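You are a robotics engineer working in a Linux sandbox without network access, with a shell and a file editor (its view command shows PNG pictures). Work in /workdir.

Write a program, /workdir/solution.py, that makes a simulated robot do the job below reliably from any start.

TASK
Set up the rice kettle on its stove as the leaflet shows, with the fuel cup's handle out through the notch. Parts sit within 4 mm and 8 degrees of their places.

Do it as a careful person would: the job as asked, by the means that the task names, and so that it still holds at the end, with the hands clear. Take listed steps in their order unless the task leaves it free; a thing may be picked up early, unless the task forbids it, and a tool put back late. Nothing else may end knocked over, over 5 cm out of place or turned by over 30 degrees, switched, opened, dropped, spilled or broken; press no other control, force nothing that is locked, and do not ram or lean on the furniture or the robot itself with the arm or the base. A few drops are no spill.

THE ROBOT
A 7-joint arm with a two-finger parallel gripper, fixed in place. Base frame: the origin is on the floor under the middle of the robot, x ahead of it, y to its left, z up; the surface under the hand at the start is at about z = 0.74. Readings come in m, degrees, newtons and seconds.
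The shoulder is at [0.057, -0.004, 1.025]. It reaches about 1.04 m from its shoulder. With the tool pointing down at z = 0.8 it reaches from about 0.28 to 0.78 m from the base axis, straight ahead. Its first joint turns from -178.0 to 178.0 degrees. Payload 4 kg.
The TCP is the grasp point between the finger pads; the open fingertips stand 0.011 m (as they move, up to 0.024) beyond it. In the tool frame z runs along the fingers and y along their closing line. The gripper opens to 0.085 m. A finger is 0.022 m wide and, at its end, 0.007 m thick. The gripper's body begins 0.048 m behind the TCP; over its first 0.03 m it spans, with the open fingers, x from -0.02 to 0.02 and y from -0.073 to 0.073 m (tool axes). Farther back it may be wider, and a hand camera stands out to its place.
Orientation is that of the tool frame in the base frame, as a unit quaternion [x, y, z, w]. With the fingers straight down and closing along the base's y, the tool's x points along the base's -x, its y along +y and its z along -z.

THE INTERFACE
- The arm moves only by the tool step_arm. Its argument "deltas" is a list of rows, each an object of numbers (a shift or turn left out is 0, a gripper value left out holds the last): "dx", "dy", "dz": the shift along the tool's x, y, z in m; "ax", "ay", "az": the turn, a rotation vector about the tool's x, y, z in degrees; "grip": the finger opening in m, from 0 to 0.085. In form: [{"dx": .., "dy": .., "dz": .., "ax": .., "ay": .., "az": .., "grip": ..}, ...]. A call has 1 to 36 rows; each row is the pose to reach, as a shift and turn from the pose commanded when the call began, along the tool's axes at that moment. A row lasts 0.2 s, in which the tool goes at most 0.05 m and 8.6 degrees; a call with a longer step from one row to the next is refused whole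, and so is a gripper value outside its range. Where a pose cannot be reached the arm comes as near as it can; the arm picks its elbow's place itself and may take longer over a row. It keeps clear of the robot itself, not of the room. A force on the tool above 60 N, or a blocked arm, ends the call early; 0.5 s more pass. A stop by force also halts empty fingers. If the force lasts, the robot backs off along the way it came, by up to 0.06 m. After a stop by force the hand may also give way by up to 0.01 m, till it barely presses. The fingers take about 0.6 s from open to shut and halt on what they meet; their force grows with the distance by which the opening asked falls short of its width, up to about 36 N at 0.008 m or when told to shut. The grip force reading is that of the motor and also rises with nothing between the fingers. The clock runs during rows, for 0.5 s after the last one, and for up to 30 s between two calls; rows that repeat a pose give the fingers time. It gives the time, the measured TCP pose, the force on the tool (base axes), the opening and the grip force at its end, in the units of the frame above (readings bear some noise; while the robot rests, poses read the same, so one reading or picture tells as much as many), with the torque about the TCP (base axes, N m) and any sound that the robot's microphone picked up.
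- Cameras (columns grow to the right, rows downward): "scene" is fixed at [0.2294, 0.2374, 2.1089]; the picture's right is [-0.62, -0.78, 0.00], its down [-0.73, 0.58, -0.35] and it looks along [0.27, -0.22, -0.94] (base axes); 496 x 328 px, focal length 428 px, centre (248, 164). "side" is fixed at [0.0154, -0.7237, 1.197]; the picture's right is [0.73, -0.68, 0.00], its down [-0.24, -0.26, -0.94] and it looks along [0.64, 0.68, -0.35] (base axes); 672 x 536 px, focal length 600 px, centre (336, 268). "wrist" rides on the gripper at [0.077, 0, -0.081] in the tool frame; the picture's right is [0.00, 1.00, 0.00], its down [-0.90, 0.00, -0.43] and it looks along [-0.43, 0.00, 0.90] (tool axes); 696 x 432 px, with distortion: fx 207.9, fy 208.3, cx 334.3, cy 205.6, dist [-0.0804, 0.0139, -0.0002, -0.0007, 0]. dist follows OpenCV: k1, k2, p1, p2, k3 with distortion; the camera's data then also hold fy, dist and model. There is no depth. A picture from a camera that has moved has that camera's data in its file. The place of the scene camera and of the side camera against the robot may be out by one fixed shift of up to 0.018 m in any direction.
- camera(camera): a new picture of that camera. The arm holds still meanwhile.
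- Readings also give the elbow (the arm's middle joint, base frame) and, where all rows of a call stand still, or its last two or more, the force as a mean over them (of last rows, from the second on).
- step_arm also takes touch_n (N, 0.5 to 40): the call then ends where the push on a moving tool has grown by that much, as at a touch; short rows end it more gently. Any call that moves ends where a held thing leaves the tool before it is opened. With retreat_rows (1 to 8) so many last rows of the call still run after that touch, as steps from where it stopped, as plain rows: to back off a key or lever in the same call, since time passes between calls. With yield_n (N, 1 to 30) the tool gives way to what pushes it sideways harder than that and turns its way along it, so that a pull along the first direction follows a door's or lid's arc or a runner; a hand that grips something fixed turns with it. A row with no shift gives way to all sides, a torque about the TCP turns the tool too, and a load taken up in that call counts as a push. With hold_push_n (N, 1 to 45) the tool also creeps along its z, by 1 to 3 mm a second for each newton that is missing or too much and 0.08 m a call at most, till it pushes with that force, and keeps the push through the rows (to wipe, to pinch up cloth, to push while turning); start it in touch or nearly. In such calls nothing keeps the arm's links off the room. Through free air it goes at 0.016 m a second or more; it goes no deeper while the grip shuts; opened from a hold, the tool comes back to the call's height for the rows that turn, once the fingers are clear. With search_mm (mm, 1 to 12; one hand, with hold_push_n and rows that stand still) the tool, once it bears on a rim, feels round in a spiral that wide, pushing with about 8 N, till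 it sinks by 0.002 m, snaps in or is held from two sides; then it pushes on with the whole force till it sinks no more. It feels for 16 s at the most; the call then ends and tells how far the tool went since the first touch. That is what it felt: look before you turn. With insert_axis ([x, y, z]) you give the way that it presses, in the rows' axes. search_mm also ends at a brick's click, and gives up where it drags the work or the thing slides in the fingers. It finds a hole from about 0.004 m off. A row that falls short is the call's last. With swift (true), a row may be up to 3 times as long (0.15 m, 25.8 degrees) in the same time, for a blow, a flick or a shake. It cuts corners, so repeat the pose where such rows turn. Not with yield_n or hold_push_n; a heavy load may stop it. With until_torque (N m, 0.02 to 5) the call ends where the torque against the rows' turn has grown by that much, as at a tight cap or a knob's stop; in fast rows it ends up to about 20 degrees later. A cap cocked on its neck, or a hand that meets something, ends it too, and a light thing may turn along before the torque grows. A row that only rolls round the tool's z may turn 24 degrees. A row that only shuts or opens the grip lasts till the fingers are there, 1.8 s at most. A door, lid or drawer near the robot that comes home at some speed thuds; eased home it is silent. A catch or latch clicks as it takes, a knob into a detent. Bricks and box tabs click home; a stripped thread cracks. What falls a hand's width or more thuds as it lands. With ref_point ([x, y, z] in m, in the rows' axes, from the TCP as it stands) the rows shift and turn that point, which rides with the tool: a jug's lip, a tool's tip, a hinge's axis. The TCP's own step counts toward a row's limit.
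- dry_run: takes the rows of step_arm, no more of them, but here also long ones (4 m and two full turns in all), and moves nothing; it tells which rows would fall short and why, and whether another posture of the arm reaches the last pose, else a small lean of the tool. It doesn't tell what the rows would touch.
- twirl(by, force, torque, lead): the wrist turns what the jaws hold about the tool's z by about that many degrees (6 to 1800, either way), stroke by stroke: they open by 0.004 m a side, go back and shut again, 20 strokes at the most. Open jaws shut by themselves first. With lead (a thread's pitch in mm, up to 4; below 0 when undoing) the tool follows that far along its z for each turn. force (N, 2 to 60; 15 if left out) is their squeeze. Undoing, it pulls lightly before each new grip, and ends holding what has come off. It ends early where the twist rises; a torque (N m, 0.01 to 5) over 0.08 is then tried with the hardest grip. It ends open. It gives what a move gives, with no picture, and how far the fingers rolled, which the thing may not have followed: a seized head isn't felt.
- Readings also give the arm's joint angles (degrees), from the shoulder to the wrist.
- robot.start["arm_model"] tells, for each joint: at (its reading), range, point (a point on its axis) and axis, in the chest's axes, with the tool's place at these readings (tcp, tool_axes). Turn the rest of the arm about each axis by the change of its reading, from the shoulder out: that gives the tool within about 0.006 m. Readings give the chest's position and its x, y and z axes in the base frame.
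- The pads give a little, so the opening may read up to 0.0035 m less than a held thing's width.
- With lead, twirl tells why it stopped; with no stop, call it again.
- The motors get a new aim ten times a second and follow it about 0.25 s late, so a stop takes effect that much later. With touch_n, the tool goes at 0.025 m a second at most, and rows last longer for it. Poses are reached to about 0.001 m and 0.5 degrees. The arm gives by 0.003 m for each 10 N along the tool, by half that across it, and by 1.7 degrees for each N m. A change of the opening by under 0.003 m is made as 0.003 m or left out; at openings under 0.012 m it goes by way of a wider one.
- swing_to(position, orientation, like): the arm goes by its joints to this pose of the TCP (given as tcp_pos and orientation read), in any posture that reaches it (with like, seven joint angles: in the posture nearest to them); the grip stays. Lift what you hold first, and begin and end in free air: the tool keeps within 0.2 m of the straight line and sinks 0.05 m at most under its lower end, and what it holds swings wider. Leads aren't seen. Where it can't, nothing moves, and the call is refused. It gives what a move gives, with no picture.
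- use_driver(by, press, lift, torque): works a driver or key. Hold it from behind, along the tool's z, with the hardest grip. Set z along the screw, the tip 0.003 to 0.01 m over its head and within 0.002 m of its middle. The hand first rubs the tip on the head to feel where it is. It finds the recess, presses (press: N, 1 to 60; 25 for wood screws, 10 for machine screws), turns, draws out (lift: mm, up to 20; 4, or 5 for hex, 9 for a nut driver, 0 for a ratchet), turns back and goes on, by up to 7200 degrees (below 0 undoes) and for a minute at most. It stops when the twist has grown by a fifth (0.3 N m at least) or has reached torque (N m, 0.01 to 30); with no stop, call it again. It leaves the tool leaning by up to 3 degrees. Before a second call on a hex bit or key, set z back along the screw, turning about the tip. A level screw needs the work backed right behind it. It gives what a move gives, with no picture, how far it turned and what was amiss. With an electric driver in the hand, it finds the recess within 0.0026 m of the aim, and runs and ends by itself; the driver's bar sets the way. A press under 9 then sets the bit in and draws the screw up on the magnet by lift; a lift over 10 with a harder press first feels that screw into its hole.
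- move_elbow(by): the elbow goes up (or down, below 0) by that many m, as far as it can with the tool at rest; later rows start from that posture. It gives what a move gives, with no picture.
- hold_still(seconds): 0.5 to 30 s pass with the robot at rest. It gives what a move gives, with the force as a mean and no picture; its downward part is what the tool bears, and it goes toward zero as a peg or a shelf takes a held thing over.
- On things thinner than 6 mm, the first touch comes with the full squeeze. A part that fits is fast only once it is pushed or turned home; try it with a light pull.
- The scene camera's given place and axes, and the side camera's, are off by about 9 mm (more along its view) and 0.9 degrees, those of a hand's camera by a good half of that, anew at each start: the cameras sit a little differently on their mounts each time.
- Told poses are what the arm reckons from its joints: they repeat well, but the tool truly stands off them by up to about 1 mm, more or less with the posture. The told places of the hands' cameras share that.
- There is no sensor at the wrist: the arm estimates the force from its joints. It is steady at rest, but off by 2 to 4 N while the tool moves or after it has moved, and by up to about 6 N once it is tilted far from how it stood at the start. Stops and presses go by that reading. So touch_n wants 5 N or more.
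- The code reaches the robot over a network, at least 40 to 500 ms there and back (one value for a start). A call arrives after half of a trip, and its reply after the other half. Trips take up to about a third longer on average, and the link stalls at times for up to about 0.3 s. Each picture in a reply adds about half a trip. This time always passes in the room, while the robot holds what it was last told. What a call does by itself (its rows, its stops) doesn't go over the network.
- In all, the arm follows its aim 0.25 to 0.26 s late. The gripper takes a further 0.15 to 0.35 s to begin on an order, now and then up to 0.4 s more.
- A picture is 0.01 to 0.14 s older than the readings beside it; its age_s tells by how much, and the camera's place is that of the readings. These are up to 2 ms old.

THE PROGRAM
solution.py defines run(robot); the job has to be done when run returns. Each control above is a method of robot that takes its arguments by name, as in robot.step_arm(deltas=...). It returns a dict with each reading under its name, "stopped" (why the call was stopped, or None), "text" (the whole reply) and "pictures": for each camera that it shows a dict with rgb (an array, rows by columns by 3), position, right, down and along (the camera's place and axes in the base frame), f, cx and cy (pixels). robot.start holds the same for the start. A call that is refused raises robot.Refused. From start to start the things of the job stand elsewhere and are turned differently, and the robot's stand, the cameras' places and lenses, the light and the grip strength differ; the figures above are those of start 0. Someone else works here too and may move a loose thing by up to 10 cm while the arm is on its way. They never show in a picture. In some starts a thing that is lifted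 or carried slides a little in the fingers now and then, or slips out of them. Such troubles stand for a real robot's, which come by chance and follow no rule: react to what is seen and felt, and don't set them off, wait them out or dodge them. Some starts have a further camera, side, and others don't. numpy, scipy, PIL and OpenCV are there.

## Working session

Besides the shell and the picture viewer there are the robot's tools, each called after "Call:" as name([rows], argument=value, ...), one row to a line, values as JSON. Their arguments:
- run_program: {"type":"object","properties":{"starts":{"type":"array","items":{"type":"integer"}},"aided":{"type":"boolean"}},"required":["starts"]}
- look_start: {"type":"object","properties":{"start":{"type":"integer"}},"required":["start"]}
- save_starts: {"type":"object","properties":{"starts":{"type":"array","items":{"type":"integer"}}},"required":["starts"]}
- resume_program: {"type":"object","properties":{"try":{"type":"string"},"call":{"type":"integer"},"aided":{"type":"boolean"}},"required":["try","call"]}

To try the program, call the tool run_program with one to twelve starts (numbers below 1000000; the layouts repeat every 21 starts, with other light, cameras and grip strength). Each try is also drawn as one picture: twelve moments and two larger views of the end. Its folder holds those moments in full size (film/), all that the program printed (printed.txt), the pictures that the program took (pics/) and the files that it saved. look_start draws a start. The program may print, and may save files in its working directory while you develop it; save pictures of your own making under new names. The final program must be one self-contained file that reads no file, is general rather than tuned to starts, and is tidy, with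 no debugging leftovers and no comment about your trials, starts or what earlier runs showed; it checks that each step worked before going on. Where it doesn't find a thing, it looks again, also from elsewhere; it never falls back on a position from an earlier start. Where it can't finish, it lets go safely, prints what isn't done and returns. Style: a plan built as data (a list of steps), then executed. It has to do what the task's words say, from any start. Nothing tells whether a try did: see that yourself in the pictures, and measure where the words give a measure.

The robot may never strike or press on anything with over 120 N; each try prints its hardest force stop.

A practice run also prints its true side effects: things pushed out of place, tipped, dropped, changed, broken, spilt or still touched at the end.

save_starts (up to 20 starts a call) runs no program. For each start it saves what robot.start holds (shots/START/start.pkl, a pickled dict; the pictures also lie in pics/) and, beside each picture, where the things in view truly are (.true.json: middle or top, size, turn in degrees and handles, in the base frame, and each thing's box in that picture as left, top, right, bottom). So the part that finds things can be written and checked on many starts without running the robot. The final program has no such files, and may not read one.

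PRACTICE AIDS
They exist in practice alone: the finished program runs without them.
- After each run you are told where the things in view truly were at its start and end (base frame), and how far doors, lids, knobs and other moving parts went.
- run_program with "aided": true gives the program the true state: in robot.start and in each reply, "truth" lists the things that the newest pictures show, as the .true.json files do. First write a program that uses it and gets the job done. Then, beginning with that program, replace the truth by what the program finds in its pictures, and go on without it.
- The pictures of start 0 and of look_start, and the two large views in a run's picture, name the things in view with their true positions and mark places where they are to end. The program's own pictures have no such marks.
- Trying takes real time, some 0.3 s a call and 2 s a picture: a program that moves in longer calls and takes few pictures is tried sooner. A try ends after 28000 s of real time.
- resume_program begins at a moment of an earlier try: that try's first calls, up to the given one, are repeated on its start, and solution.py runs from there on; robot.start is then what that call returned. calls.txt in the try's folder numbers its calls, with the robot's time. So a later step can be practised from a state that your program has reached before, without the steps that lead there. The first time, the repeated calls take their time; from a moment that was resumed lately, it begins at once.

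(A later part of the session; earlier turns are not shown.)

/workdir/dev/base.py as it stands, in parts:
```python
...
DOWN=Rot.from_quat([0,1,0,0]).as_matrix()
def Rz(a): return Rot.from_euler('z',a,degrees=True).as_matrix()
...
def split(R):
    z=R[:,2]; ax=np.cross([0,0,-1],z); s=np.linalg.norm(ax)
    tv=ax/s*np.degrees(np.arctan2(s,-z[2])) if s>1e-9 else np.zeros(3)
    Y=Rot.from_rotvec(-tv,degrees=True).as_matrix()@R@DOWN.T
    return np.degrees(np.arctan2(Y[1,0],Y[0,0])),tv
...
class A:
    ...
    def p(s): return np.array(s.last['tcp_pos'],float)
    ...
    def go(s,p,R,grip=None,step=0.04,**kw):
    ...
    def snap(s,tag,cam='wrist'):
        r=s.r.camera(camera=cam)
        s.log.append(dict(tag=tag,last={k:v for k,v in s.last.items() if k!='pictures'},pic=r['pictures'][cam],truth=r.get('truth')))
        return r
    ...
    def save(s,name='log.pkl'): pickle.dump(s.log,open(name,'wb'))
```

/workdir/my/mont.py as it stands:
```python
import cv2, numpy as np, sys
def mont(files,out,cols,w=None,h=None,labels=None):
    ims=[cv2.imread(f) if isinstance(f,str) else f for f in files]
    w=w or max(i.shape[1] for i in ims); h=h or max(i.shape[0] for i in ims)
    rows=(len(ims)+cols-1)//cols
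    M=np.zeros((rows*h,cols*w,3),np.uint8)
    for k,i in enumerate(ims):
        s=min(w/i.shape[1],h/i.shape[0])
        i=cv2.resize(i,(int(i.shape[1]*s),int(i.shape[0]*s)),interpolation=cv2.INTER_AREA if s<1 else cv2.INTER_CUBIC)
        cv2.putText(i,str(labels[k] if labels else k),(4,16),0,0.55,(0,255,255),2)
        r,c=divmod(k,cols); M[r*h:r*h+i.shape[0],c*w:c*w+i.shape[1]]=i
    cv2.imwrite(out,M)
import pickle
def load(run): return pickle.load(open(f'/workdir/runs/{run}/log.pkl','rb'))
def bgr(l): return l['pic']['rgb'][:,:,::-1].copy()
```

View /workdir/my/a.png

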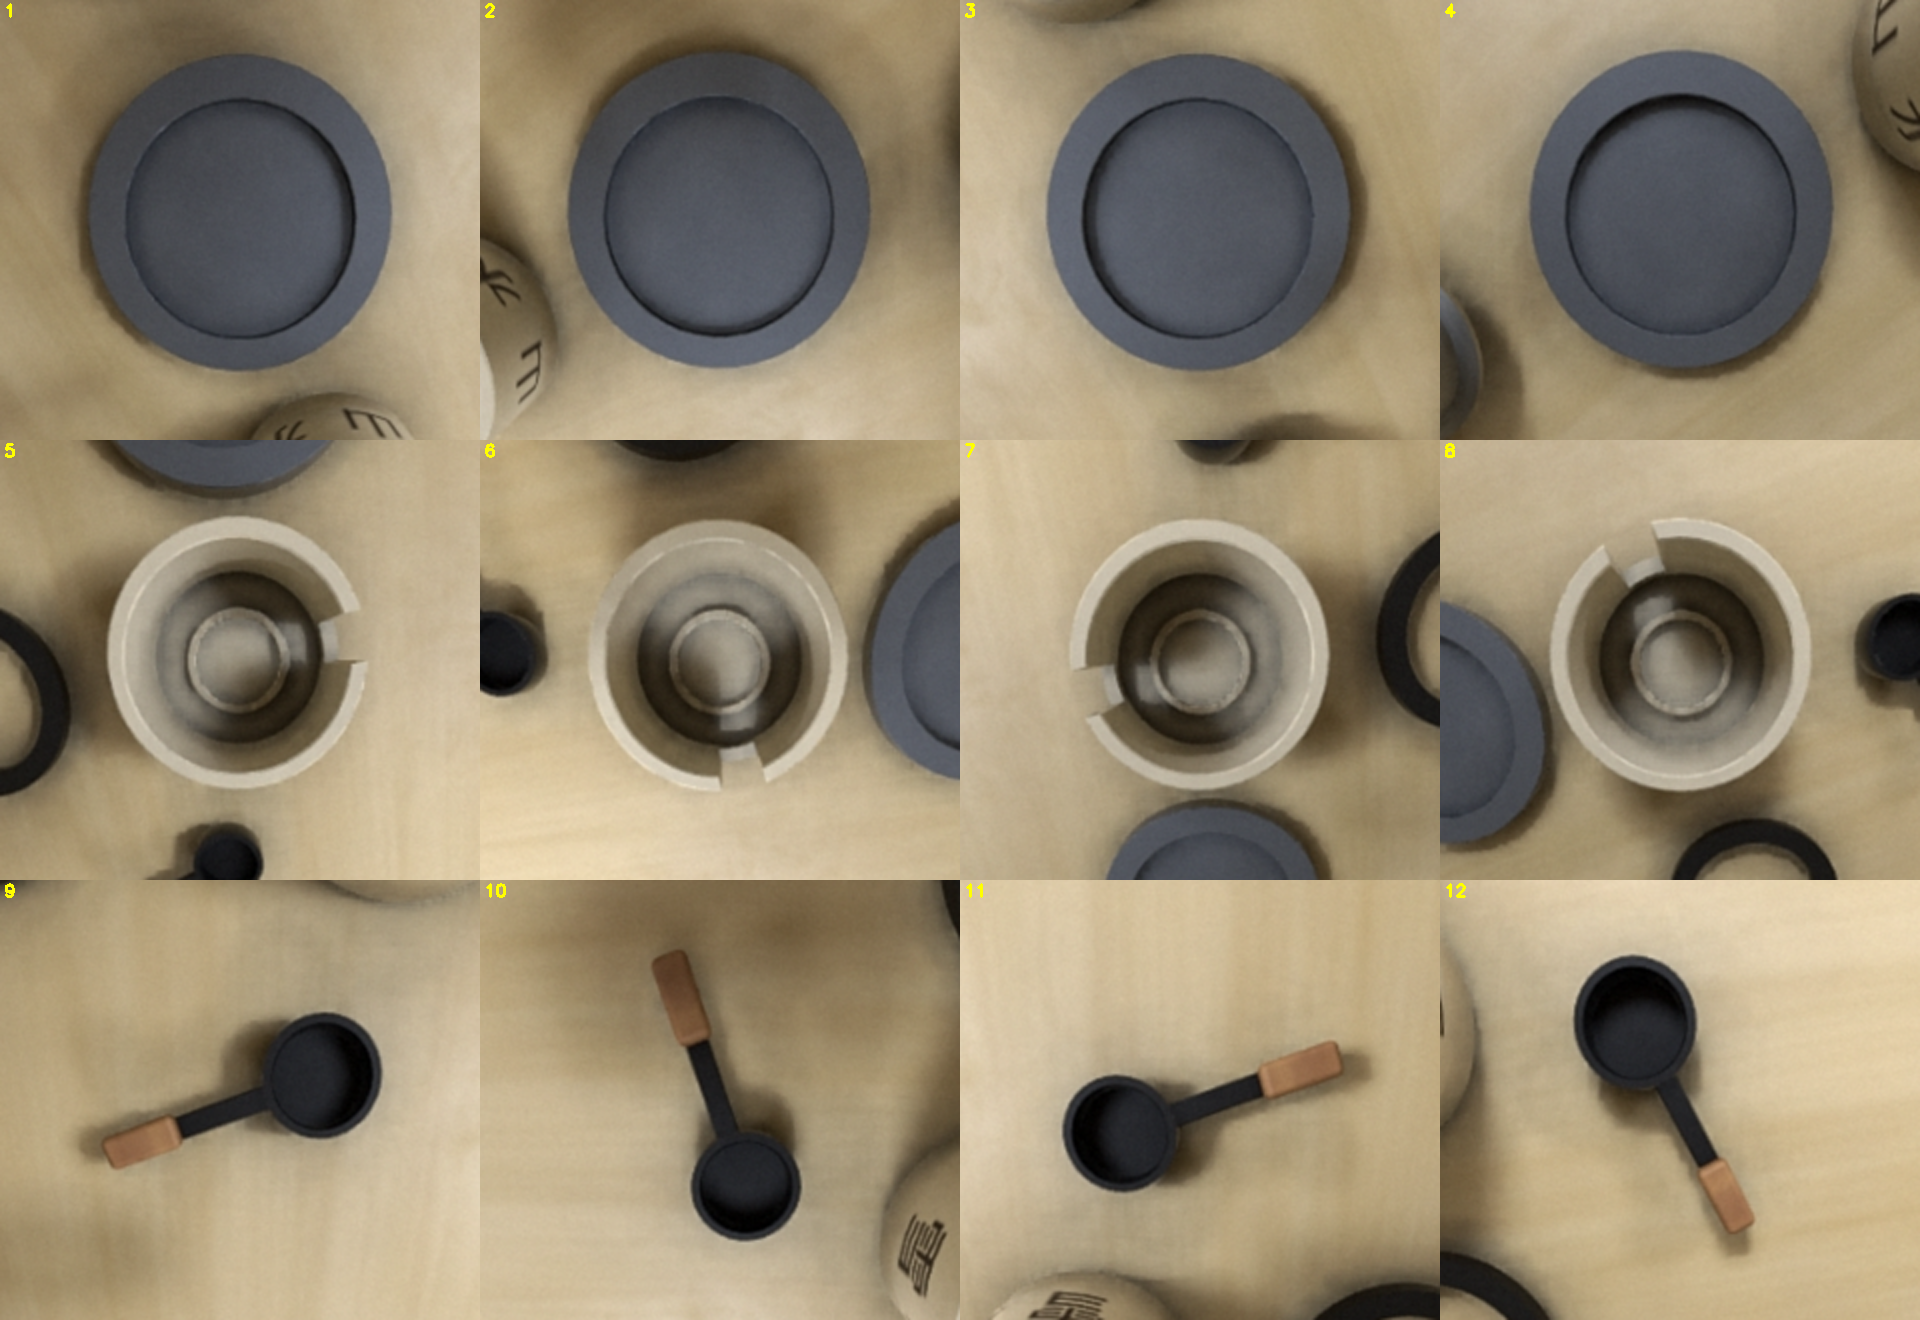

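View /workdir/my/b.png

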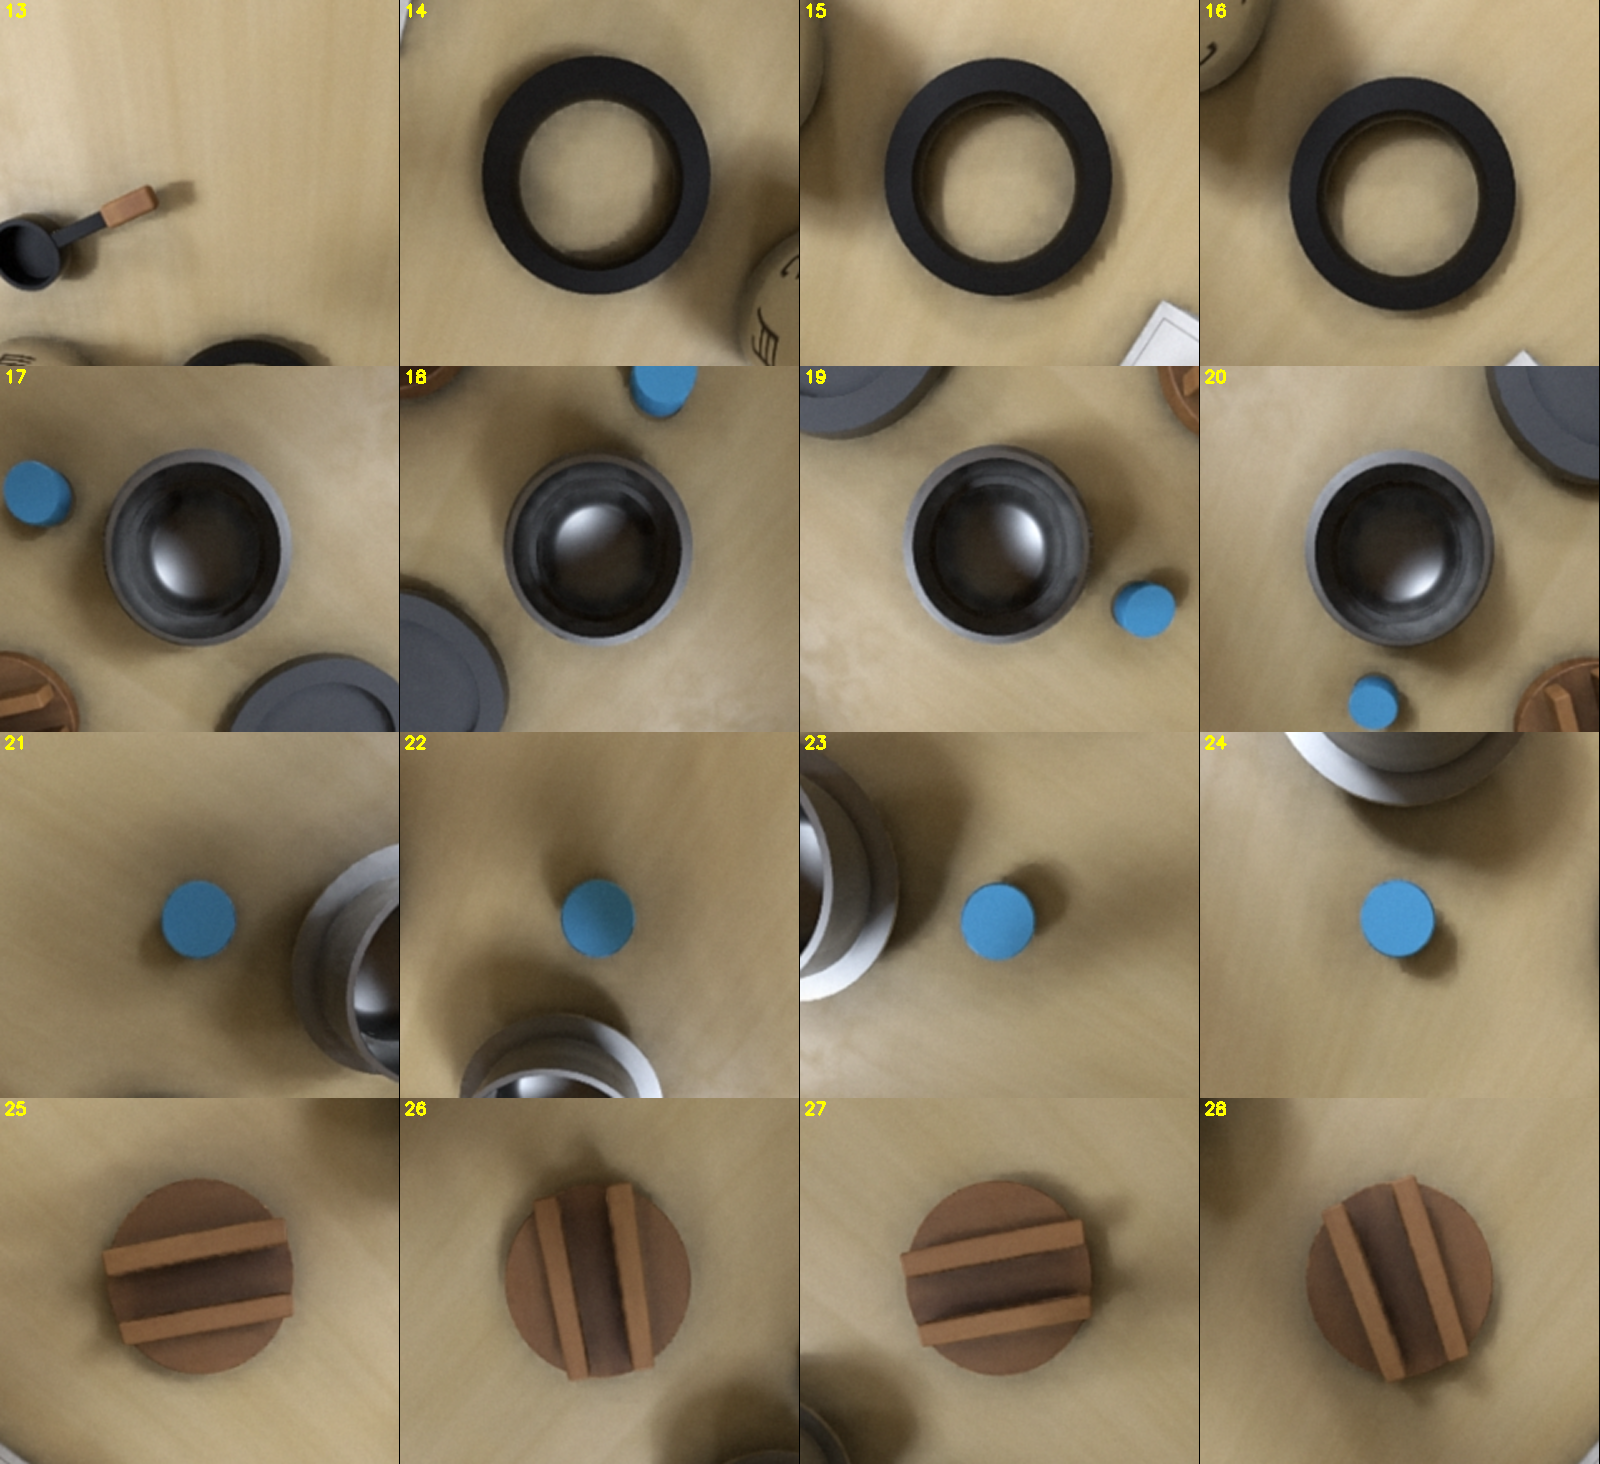

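```bash
cd /workdir && cat dev/base.py > solution.py; cat >> solution.py <<'E'
def run(robot):
    a=A(robot)
    SHOW=np.array([0.30,-0.42,1.10]); va=46.8
    for yaw in (va,va+90):
      for g in (0.085,0.05,0.03,0.0):
        a.go(SHOW-[0,0,0.08],Rz(yaw)@DOWN,grip=g); a.last=robot.step_arm(deltas=[dict(grip=g)]); a.snap('grip','side')
        if yaw==va: a.snap('gripw')
    a.go([0.5,-0.1,1.05],Rz(60)@DOWN,grip=0.085); r=a.snap('t')
    T={t['name'].split()[-1]:t for t in r['truth']}
    def info(t): print(t,a.last['tcp_pos'],a.last['width'],a.last['gripper_force'],a.last['wrist_force'],a.last['ft_torque'],a.last['stopped'])
    for n in ('stove','cup','ring','kettle','block','lid'):
        c=np.array(T[n]['centre']); ty=T[n]['yaw']
        def u(a): return np.array([np.cos(np.radians(a)),np.sin(np.radians(a)),0])
        if n=='stove': yaw=150; p=c+u(yaw+90)*0.054; p[2]=0.812; o=0.035
        if n=='cup': yaw=ty-90+180; p=c+u(ty-90)*0.044; p[2]=0.772; o=0.035
        if n=='ring': yaw=100; p=c+u(yaw+90)*0.053; p[2]=0.767; o=0.04
        if n=='kettle': yaw=150; p=c+u(yaw+90)*0.046; p[2]=0.810; o=0.03
        if n=='block': yaw=150; p=c.copy(); p[2]=0.78; o=0.06
        if n=='lid': yaw=ty; p=c.copy(); p[2]=0.783; o=0.07
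        R=Rz(yaw)@DOWN
        a.go([p[0],p[1],0.97],R,grip=o); a.last=robot.move_elbow(by=0.3); a.go(p+[0,0,0.03],R); a.go(p,R,touch_n=8); info(n+' down'); a.snap(n+'_pre')
        a.last=robot.step_arm(deltas=[dict(grip=0)]); info(n+' shut'); a.snap(n+'_shut')
        a.go([p[0],p[1],0.97],R); a.last=robot.hold_still(seconds=1); info(n+' up'); a.snap(n+'_up')
        a.go(SHOW+[0,0,0.07],Rz(va)@DOWN); a.snap(n+'_s','side')
        a.go(SHOW+[0,0,0.07],Rz(va+90)@DOWN); a.snap(n+'_s','side')
        a.go([p[0],p[1],0.97],R); a.snap(n+'_up2'); a.go(p+[0,0,0.015],R); a.go(p-[0,0,0.002],R,touch_n=8); info(n+' back')
        a.last=robot.step_arm(deltas=[dict(grip=o)]); a.go([p[0],p[1],0.97],R)
    a.save()
E
```

```text
(no output)
```

Call:
run_program(starts=[0], aided=true)

```text
start 0: the program ran to its end; ended at 211 s after 150 calls; force stops 0; side effects: none; picture: runs/004_start0/film.png
truly, at the start (base frame, m): round stove slab middle [0.535, 0.011, 0.749], turned -85.0 degrees; clay stove middle [0.555, 0.176, 0.78], turned -87.0 degrees; iron fuel cup middle [0.618, 0.315, 0.753], turned 109.0 degrees; blue fuel block middle [0.52, -0.262, 0.755], turned -5.0 degrees; iron stove ring middle [0.723, 0.17, 0.749], turned -60.0 degrees; flanged rice kettle middle [0.484, -0.162, 0.776], turned -173.0 degrees; steamer insert middle [0.754, -0.395, 0.755], turned 27.0 degrees; wooden kettle lid middle [0.673, -0.199, 0.761], turned 142.0 degrees
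truly, at the end (base frame, m): round stove slab middle [0.535, 0.011, 0.749], turned -85.0 degrees; clay stove middle [0.554, 0.175, 0.78], turned -88.0 degrees; iron fuel cup middle [0.616, 0.314, 0.754], turned 109.0 degrees; blue fuel block middle [0.52, -0.263, 0.755], turned -5.0 degrees; iron stove ring middle [0.722, 0.171, 0.749], turned -59.0 degrees; flanged rice kettle middle [0.484, -0.165, 0.776], turned -173.0 degrees; steamer insert middle [0.754, -0.395, 0.755], turned 27.0 degrees; wooden kettle lid middle [0.673, -0.199, 0.761], turned 143.0 degrees; leaflet middle [0.946, -0.056, 0.873], turned -89.0 degrees
 [180.0, -270.0]
chest position: [0.0001, -0.0001, 1.0249]
chest axes: [[1.0, 0.0001, -0.0001], [-0.0001, 1.0, 0.0], [0.0001, 0.0, 1.0]]
stove back [0.5282, 0.1288, 0.8128] 0.0092 36.0 [0.3, 0.4, 0.8] [0.06, 0.39, 0.01] None
cup down [0.6604, 0.3292, 0.7724] 0.0348 0.1 [-0.4, 1.3, -1.6] [-0.15, -0.01, 0.0] None
cup shut [0.6605, 0.3292, 0.7727] 0.0141 36.1 [-0.5, 1.0, -1.5] [-0.15, -0.01, 0.02] None
cup up [0.6596, 0.33, 0.9697] 0.0141 35.8 [0.7, 1.5, -2.4] [-0.25, 0.21, -0.11] None
!! [0.65960282 0.329325   0.97      ] time: 83.7
tcp_pos: [0.6572, 0.3303, 0.9649]
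orientation: [0.986, 0.166, -0.001, 0.001]
wrist_force: [-0.5, 0.1, -2.3]
ft_torque: [0.01, -0.14, 0.07]
width: 0.0141
gripper_force: 35.6
joint angles: [28.1, 63.0, -5.8, 16.6, 5.3, 100.6, -10.6]
elbow: [0.3931, 0.1721, 1.217]
joints allow a turn about the tool's z of: [170.0, -190.0]
chest position: [-0.0, -0.0001, 1.0249]
chest axes: [[1.0, 0.0001, 0.0], [-0.0001, 1.0, 0.0], [0.0, 0.0, 1.0]]
cup back [0.6597, 0.3286, 0.7721] 0.0141 36.1 [0.9, -0.4, -0.2] [0.04, 0.43, 0.0] None
ring down [0.6709, 0.1608, 0.768] 0.0396 0.1 [-0.1, 1.2, 0.0] [-0.1, -0.09, -0.07] None
ring shut [0.6708, 0.1607, 0.7679] 0.017 35.6 [-0.1, 1.2, -0.3] [-0.21, -0.02, -0.12] None
ring up [0.6706, 0.1612, 0.9697] 0.017 35.9 [0.3, 0.4, -2.2] [-0.11, 0.16, -0.1] None
ring back [0.6718, 0.1615, 0.7676] 0.017 35.0 [0.3, 0.7, 0.0] [-0.09, -0.02, -0.07] None
kettle down [0.4605, -0.2018, 0.8102] 0.0296 0.0 [0.0, 0.0, -1.0] [-0.03, 0.11, -0.1] None
kettle shut [0.4607, -0.2017, 0.8106] 0.0052 34.1 [-0.2, 0.4, -1.4] [0.02, -0.11, -0.02] None
kettle up [0.4617, -0.2017, 0.9692] 0.0052 33.7 [-0.4, 1.0, -3.8] [-0.32, 0.08, -0.22] None
kettle back [0.462, -0.2023, 0.8106] 0.0052 33.6 [1.0, 0.1, -0.9] [-0.13, 0.21, -0.04] None
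block down [0.5198, -0.2619, 0.7803] 0.0599 0.0 [1.5, -0.1, 0.6] [0.04, 0.22, -0.05] None
block shut [0.5197, -0.2618, 0.7801] 0.0359 35.3 [-1.1, 0.2, -1.3] [0.05, -0.11, -0.05] None
block up [0.5194, -0.2622, 0.9702] 0.0359 35.2 [0.1, -0.2, -2.0] [0.03, 0.07, -0.21] None
block back [0.5198, -0.2629, 0.7796] 0.0359 35.8 [-1.0, 0.3, 3.1] [0.15, 0.09, -0.08] None
lid down [0.6727, -0.1991, 0.7833] 0.0703 0.1 [-1.5, 0.8, -1.6] [-0.12, -0.16, 0.06] None
lid shut [0.6728, -0.199, 0.7834] 0.0481 35.3 [-1.1, 0.5, -1.2] [-0.07, -0.19, 0.1] None
lid up [0.6733, -0.1994, 0.9697] 0.0481 35.6 [-0.6, 1.6, -1.0] [-0.13, 0.01, -0.05] None
lid back [0.6738, -0.199, 0.7834] 0.0481 35.1 [-1.8, -0.5, 0.9] [0.08, 0.01, -0.08] None
```

```bash
cd /workdir/my; grep -E "^stove|stopped" ../runs/004_start0/printed.txt; python3 -c "
from mont import *
L=load('004_start0')
G=[l for l in L if l['tag']=='grip']
mont([bgr(l)[0:360,196:476] for l in G[:4]+G[4:5]],'a.png',5,350,450)
S=[l for l in L if l['tag'].endswith('_s')]
mont([bgr(l)[0:220,196:476] for l in S],'b.png',4,420,330,labels=[l['tag'] for l in S])
"
```

```text
stove down [0.5288, 0.1295, 0.8125] 0.0348 0.0 [0.8, 0.4, 0.7] [-0.07, 0.26, 0.05] None
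stove shut [0.5286, 0.1295, 0.8128] 0.0092 36.0 [0.5, 0.5, 0.6] [-0.11, 0.13, 0.1] None
stove up [0.5271, 0.1295, 0.9695] 0.0092 35.4 [0.1, -0.2, -4.5] [-0.16, 0.16, -0.1] None
stove back [0.5282, 0.1288, 0.8128] 0.0092 36.0 [0.3, 0.4, 0.8] [0.06, 0.39, 0.01] None
```

View /workdir/my/a.png

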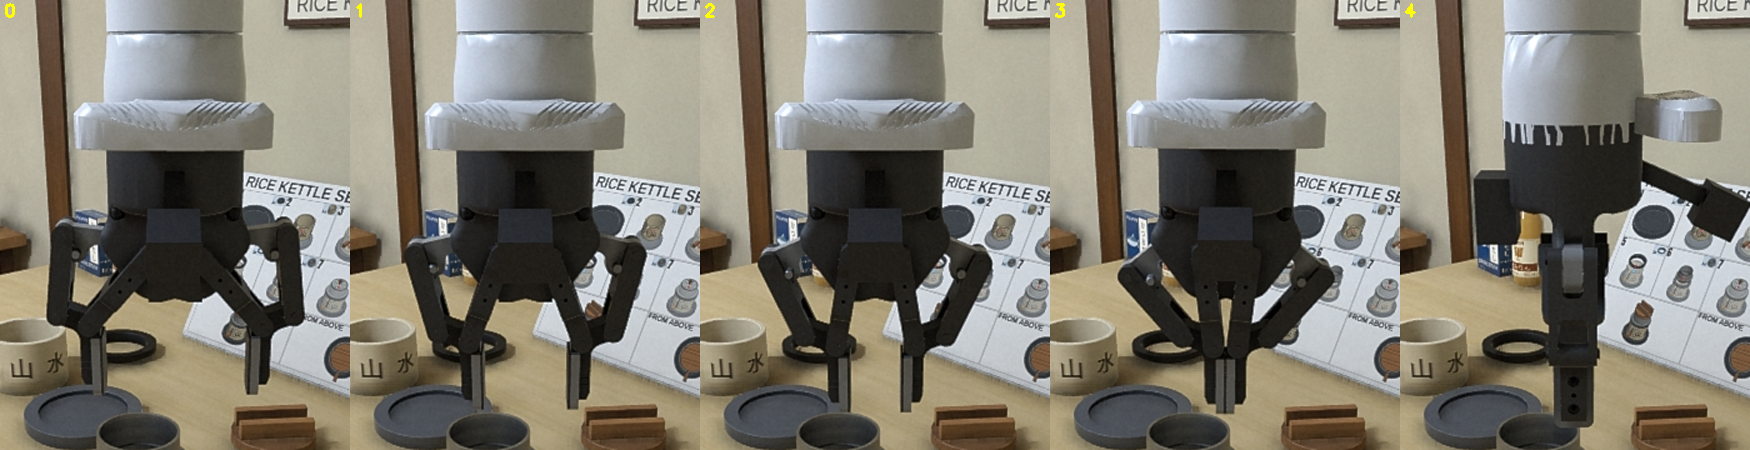

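View /workdir/my/b.png

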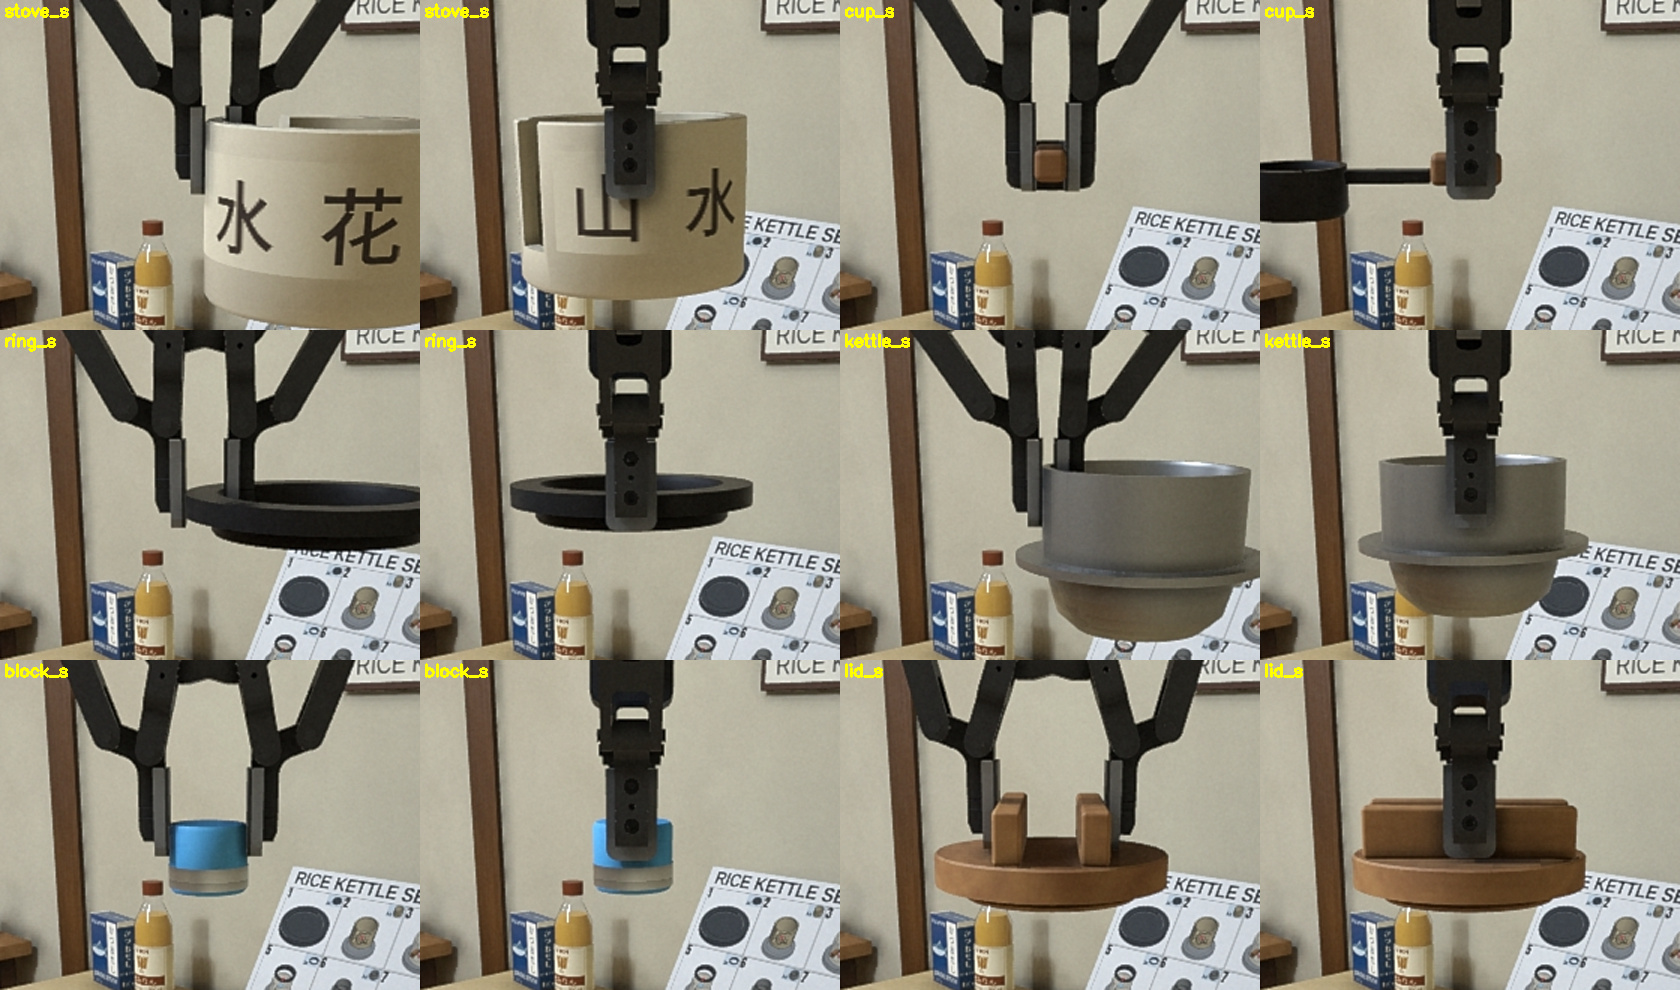

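```bash
cd /workdir/my; cat > meas.py <<'E'
import numpy as np, cv2, pickle
from scipy.spatial.transform import Rotation as Rot
from scipy.optimize import least_squares
from scipy.ndimage import map_coordinates
from mont import *
def proj(pic,P,he=np.zeros(6),intr=np.zeros(5)):
    R=np.c_[pic['right'],pic['down'],pic['along']]
    u,_,vt=np.linalg.svd(R); R=u@vt
    c=pic['position']+R@he[:3]; R=R@Rot.from_rotvec(he[3:]).as_matrix()
    q=(P-c)@R; x=q[:,0]/q[:,2]; y=q[:,1]/q[:,2]
    k1,k2,p1,p2,k3=pic.get('dist',np.zeros(5)); k1=k1+intr[3]; k2=k2+intr[4]; r2=x*x+y*y; g=1+k1*r2+k2*r2*r2+k3*r2**3
    xd=x*g+2*p1*x*y+p2*(r2+2*x*x); yd=y*g+p1*(r2+2*y*y)+2*p2*x*y
    return np.c_[xd*pic['f']*(1+intr[0])+pic['cx']+intr[1],yd*pic.get('fy',pic['f'])*(1+intr[0])+pic['cy']+intr[2]]
def circ(c,r,z,n=90):
    a=np.arange(n)*2*np.pi/n
    return np.c_[c[0]+r*np.cos(a),c[1]+r*np.sin(a),np.full(n,z)]
def edges(img,uv,L):
    t=np.roll(uv,-1,0)-np.roll(uv,1,0); t/=np.linalg.norm(t,axis=1)[:,None]; n=np.c_[t[:,1],-t[:,0]]
    s=np.arange(-L-1,L+1.01,0.25)
    pr=0
    for o in (-1,0,1):
        X=(uv+o*t)[:,None,:]+s[None,:,None]*n[:,None,:]
        pr=pr+cv2.remap(img,X[...,0].astype('f'),X[...,1].astype('f'),cv2.INTER_CUBIC)/3
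    g=np.linalg.norm(pr[:,6:]-pr[:,:-6],axis=2); ss=s[3:-3]
    k=np.argmax(g[:,1:-1],1)+1; i=np.arange(len(uv))
    a,b,c=g[i,k-1],g[i,k],g[i,k+1]; ok=(b>=a)&(b>=c)&(b>6)
    d=ss[k]+0.25*np.clip(0.5*(a-c)/(a-2*b+c-1e-9),-1,1)
    return uv+d[:,None]*n,n,ok
E
cat > m1.py <<'E'
from meas import *
L=load('003_start0')
C={'slab':[0.535,0.011],'stove':[0.555,0.176],'ring':[0.723,0.17],'block':[0.52,-0.262],'lid':[0.673,-0.199],'kettle':[0.484,-0.162]}
circles=[('slab',0.078,0.759),('slab',0.060,0.759),('stove',0.058,0.82),('ring',0.06,0.758),('block',0.018,0.77),('lid',0.053,0.758)]
names=list(C)
imgs=[cv2.GaussianBlur(l['pic']['rgb'].astype('f'),(0,0),0.6) for l in L]
for free in (0,1):
  x=np.r_[np.zeros(11),np.array([C[n] for n in names]).ravel(),np.array([c[1:] for c in circles]).ravel()]
  def un(x): return x[:6],x[6:11]*free,dict(zip(names,x[11:11+2*len(names)].reshape(-1,2))),x[11+2*len(names):].reshape(-1,2)
  for Ls in (9,6,4,2,2,1.5):
    he,intr,cs,rz=un(x); obs=[]
    for i,l in enumerate(L):
        for j,c in enumerate(circles):
            P=circ(cs[c[0]],*rz[j]); uv=proj(l['pic'],P,he,intr)
            near=np.linalg.norm(l['pic']['position'][:2]-cs[c[0]])
            if not (l['tag']==c[0] or (Ls<=2 and j in(0,1,3,4) and near<0.2)): continue
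            e,n,ok=edges(imgs[i],uv,Ls); ok&=(uv[:,1]<235)&(uv[:,1]>5)&(uv[:,0]>5)&(uv[:,0]<690)
            if l['tag']!=c[0] and j!=1:
                d=P[:,:2]-cs[c[0]]; ok&=np.sum(d*(P[:,:2]-l['pic']['position'][:2]),1)>0
            obs.append((i,j,e,n,ok))
    x0=x.copy()
    def res(x):
        he,intr,cs,rz=un(x)
        r=[np.sum((proj(L[i]['pic'],circ(cs[circles[j][0]],*rz[j]),he,intr)-e)*n,1)[ok] for i,j,e,n,ok in obs]
        return np.r_[np.concatenate(r),(rz[0,1]-0.759)*1e5,(rz[:,1]-[c[2] for c in circles])*(1e4 if Ls>2 else 100),x[6:11]*[1,.01,.01,1,1],x[:3]*30,x[3:6]*10]
    s=least_squares(res,x,loss='soft_l1',f_scale=0.3,x_scale='jac'); x=s.x
  he,intr,cs,rz=un(x)
  print('he mm',(he[:3]*1e3).round(2),'deg',np.degrees(he[3:]).round(2),'intr',intr.round(4),'med',np.median(abs(s.fun)).round(3),s.cost)
  print({k:v.round(4) for k,v in cs.items()}); print(rz.round(4).tolist())
  pickle.dump((he,intr,cs),open(f'he{free}.pkl','wb'))
E
python3 m1.py
```

```text
he mm [  2.42   2.3  -17.  ] deg [-0.43 -0.92  1.73] intr [-0. -0. -0. -0. -0.] med 0.21 131.33718821604108
{'slab': array([0.534 , 0.0113]), 'stove': array([0.5547, 0.1763]), 'ring': array([0.7233, 0.1694]), 'block': array([ 0.5191, -0.2617]), 'lid': array([ 0.6724, -0.1986]), 'kettle': array([1.53808978e+08, 2.25440605e+07])}
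[[0.0824, 0.759], [0.0609, 0.766], [0.0626, 0.8169], [0.0641, 0.7613], [0.0184, 0.7738], [0.0568, 0.7576]]
he mm [  2.28  11.1  -42.05] deg [ 5.9  -1.22  1.64] intr [  0.1516  -2.276  -16.181    0.1869  -0.0425] med 0.215 142.3490916387433
{'slab': array([0.534 , 0.0114]), 'stove': array([0.5547, 0.1763]), 'ring': array([0.7233, 0.1694]), 'block': array([ 0.5191, -0.2618]), 'lid': array([ 0.6725, -0.1986]), 'kettle': array([74154937.0325, 88100877.2556])}
[[0.0794, 0.759], [0.0618, 0.7556], [0.0626, 0.8126], [0.065, 0.7541], [0.0191, 0.7681], [0.0571, 0.7512]]
```

```bash
cd /workdir/my; cat > m1.py <<'E'
from meas import *
L=load('003_start0')+[l for l in load('002_start0')[:1]]+[l for l in load('004_start0') if l['tag']=='t']
C={'slab':[0.535,0.011],'stove':[0.555,0.176],'ring':[0.723,0.17],'block':[0.52,-0.262],'lid':[0.673,-0.199]}
circles=[('slab',0.078,0.759),('slab',0.060,0.759),('stove',0.058,0.82),('ring',0.06,0.758),('block',0.018,0.77),('lid',0.053,0.758)]
names=list(C)
imgs=[cv2.GaussianBlur(l['pic']['rgb'].astype('f'),(0,0),0.6) for l in L]
for free in (0,1):
  x=np.r_[np.zeros(11),np.array([C[n] for n in names]).ravel(),np.array([c[1:] for c in circles]).ravel()]
  def un(x): return x[:6],x[6:11]*free,dict(zip(names,x[11:11+2*len(names)].reshape(-1,2))),x[11+2*len(names):].reshape(-1,2)
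  for it,Ls in enumerate((9,6,4,3,3,2,2,1.5,1.5)):
    he,intr,cs,rz=un(x); obs=[]
    for i,l in enumerate(L):
        for j,c in enumerate(circles):
            P=circ(cs[c[0]],*rz[j]); uv=proj(l['pic'],P,he,intr)
            near=np.linalg.norm(l['pic']['position'][:2]-cs[c[0]])
            if not (l['tag']==c[0] or (Ls<=3 and j in(0,3,4) and near<0.25)): continue
            if it<3 and j in (1,5): continue
            e,n,ok=edges(imgs[i],uv,Ls); ok&=(uv[:,1]<235)&(uv[:,1]>5)&(uv[:,0]>5)&(uv[:,0]<690)
            if l['tag']!=c[0] and j!=1:
                d=P[:,:2]-cs[c[0]]; ok&=np.sum(d*(P[:,:2]-l['pic']['position'][:2]),1)>0
            obs.append((i,j,e,n,ok))
    def res(x):
        he,intr,cs,rz=un(x)
        r=[np.sum((proj(L[i]['pic'],circ(cs[circles[j][0]],*rz[j]),he,intr)-e)*n,1)[ok] for i,j,e,n,ok in obs]
        return np.r_[np.concatenate(r),(rz[0,1]-0.759)*1e5,(rz[:,1]-[c[2] for c in circles])*(1e4 if it<6 else 100),(rz[:,0]-[c[1] for c in circles])*(1e5 if it<6 else 10),x[6:11]*np.array([1,.01,.01,1,1])*(1e4 if it<5 else 1),x[:3]*30,x[3:6]*10]
    s=least_squares(res,x,loss='cauchy' if it>3 else 'soft_l1',f_scale=0.3,x_scale='jac'); x=s.x
    he,intr,cs,rz=un(x)
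    if it in (5,8):
      print('he mm',(he[:3]*1e3).round(2),'deg',np.degrees(he[3:]).round(2),'intr',intr.round(4),'med',np.median(abs(s.fun)).round(3),s.cost)
      print({k:v.round(4).tolist() for k,v in cs.items()}); print(rz.round(4).tolist())
  pickle.dump((he,intr,cs),open(f'he{free}.pkl','wb'))
E
python3 m1.py
```

```text
Traceback (most recent call last):
  File "/workdir/my/m1.py", line 6, in <module>
    imgs=[cv2.GaussianBlur(l['pic']['rgb'].astype('f'),(0,0),0.6) for l in L]
                           ~^^^^^^^
KeyError: 'pic'
```

```bash
cd /workdir/my; sed -i "s/+\[l for l in load('002_start0')\[:1\]\]/+[dict(tag='t',pic=l['rep']['pictures']['wrist']) for l in load('002_start0')[:1]]/" m1.py; python3 m1.py
```

```text
he mm [ 2.49 -2.13 -5.26] deg [-0.5  -0.19 -0.52] intr [ 0. -0. -0. -0.  0.] med 0.167 63.165174750639686
{'slab': [0.534, 0.0113], 'stove': [0.5547, 0.1763], 'ring': [0.7232, 0.1695], 'block': [0.5191, -0.2618], 'lid': [-865088.0503, -176255.4373]}
[[0.0781, 0.759], [0.0575, 0.7665], [0.058, 0.82], [0.061, 0.7587], [0.0175, 0.7696], [0.053, 0.758]]
he mm [ 2.49 -2.13 -5.26] deg [-0.5  -0.19 -0.52] intr [ 0. -0. -0. -0.  0.] med 0.183 70.2428272351198
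{'slab': [0.534, 0.0113], 'stove': [0.5547, 0.1763], 'ring': [0.7232, 0.1695], 'block': [0.5191, -0.2618], 'lid': [-865088.0503, -176255.4373]}
[[0.0781, 0.759], [0.0575, 0.7665], [0.058, 0.82], [0.061, 0.7587], [0.0175, 0.7696], [0.053, 0.758]]
he mm [ 2.03 -2.45 -3.8 ] deg [-0.13 -0.22 -0.57] intr [-2.5000e-03 -6.6580e-01 -1.4881e+00  9.0000e-04  0.0000e+00] med 0.155 58.06997885813758
{'slab': [0.534, 0.0113], 'stove': [0.5547, 0.1763], 'ring': [0.7232, 0.1695], 'block': [0.5192, -0.2617], 'lid': [-6830609.3385, -13768115.2304]}
[[0.0779, 0.759], [0.0579, 0.7643], [0.058, 0.8193], [0.0612, 0.7576], [0.0176, 0.7689], [0.053, 0.758]]
he mm [ 2.14 -2.86 -3.14] deg [-0.26 -0.16 -0.59] intr [-2.6000e-03 -3.3090e-01 -1.1756e+00 -2.0000e-04 -0.0000e+00] med 0.15 50.43768980178785
{'slab': [0.534, 0.0113], 'stove': [0.5547, 0.1763], 'ring': [0.7232, 0.1695], 'block': [0.5191, -0.2617], 'lid': [-2313767656.4245, 17715738032.1058]}
[[0.0776, 0.759], [0.0578, 0.7642], [0.0588, 0.8157], [0.0607, 0.7582], [0.0175, 0.7688], [0.053, 0.758]]
```

```bash
cd /workdir/my; cat > m2.py <<'E'
from meas import *
L=load('004_start0')
def rect(l,c,hw,z0,z1,sc=5000):
    pic=l['pic']; d=c-pic['position']; d[2]=0; d/=np.linalg.norm(d); rt=np.array([d[1],-d[0],0])
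    xs=np.arange(-hw,hw,1/sc); zs=np.arange(z1,z0,-1/sc); X,Z=np.meshgrid(xs,zs)
    P=c+X.reshape(-1,1)*rt+Z.reshape(-1,1)*np.array([0,0,1.])
    uv=proj(pic,P).reshape(*X.shape,2).astype('f')
    im=cv2.remap(bgr(l),uv[...,0],uv[...,1],cv2.INTER_CUBIC)
    im=(255*(im/255.)**0.7).astype(np.uint8); ov=im.copy()
    for x in np.arange(-0.1,0.1,0.01):
        u=int(round((x+hw)*sc)); cv2.line(ov,(u,0),(u,999),(0,0,255) if abs(x)<1e-6 else (0,255,0),1)
    for z in np.arange(-0.1,0.2,0.01):
        v=int(round((z1-z)*sc)); cv2.line(ov,(0,v),(1999,v),(0,0,255) if abs(z)<1e-6 else (0,255,0),1)
    return cv2.addWeighted(im,0.7,ov,0.3,0)
if __name__=='__main__':
  S=[l for l in L if l['tag'].endswith('_s')]
  out=[]
  for i,off,zz in ((1,[0,-0.054],-0.035),(3,[0.0,0.0],-0.01),(5,[0,-0.053],-0.01),(7,[0,-0.046],-0.035),(9,[0,0],-0.01),(11,[0,0],-0.01)):
    l=S[i]; R=Rot.from_quat(l['last']['orientation']).as_matrix()
    c=np.array(l['last']['tcp_pos'])+R@np.r_[off,0]
    if i==3: c=c-R[:,0]*(-0.04)
    out.append(rect(l,c,0.08,-0.05+zz,0.05+zz,4000))
  mont(out,'a.png',3)
E
python3 m2.py
```

```text
(no output)
```

View /workdir/my/a.png

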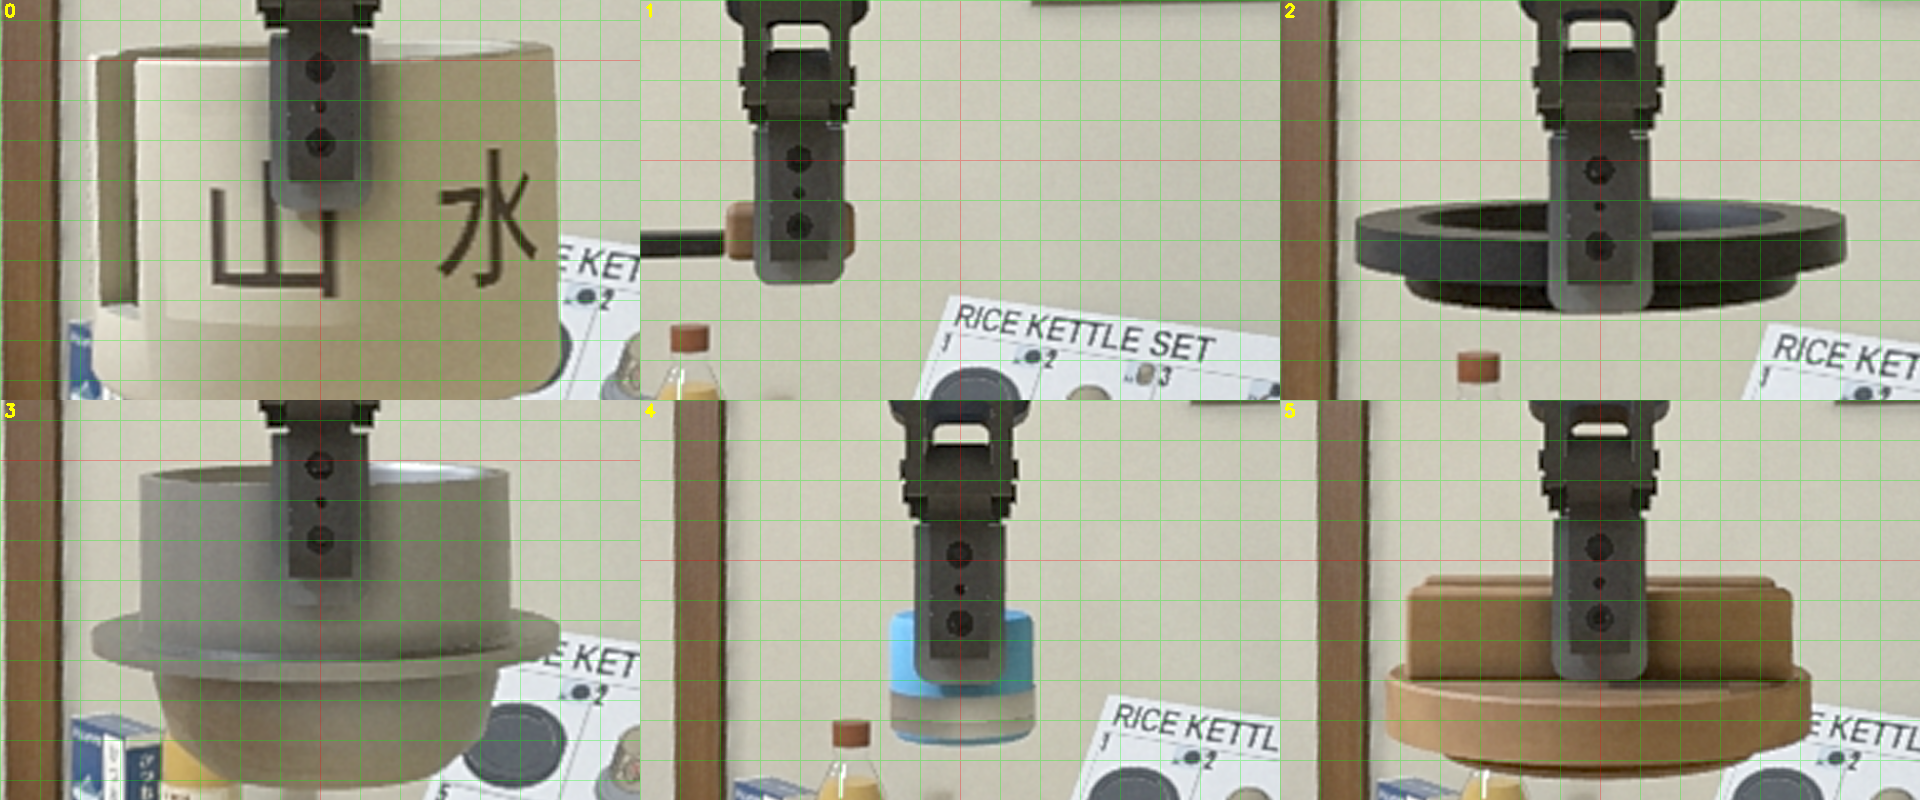

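```bash
cd /workdir/my; python3 -c "
from mont import *
L=load('004_start0')
S=[l for l in L if l['tag'].endswith('_up')]+[l for l in L if l['tag']=='gripw'][1:]
mont([bgr(l)[40:432,94:574] for l in S],'a.png',3,480,392,labels=[l['tag'] for l in S])
"
```

```text
(no output)
```

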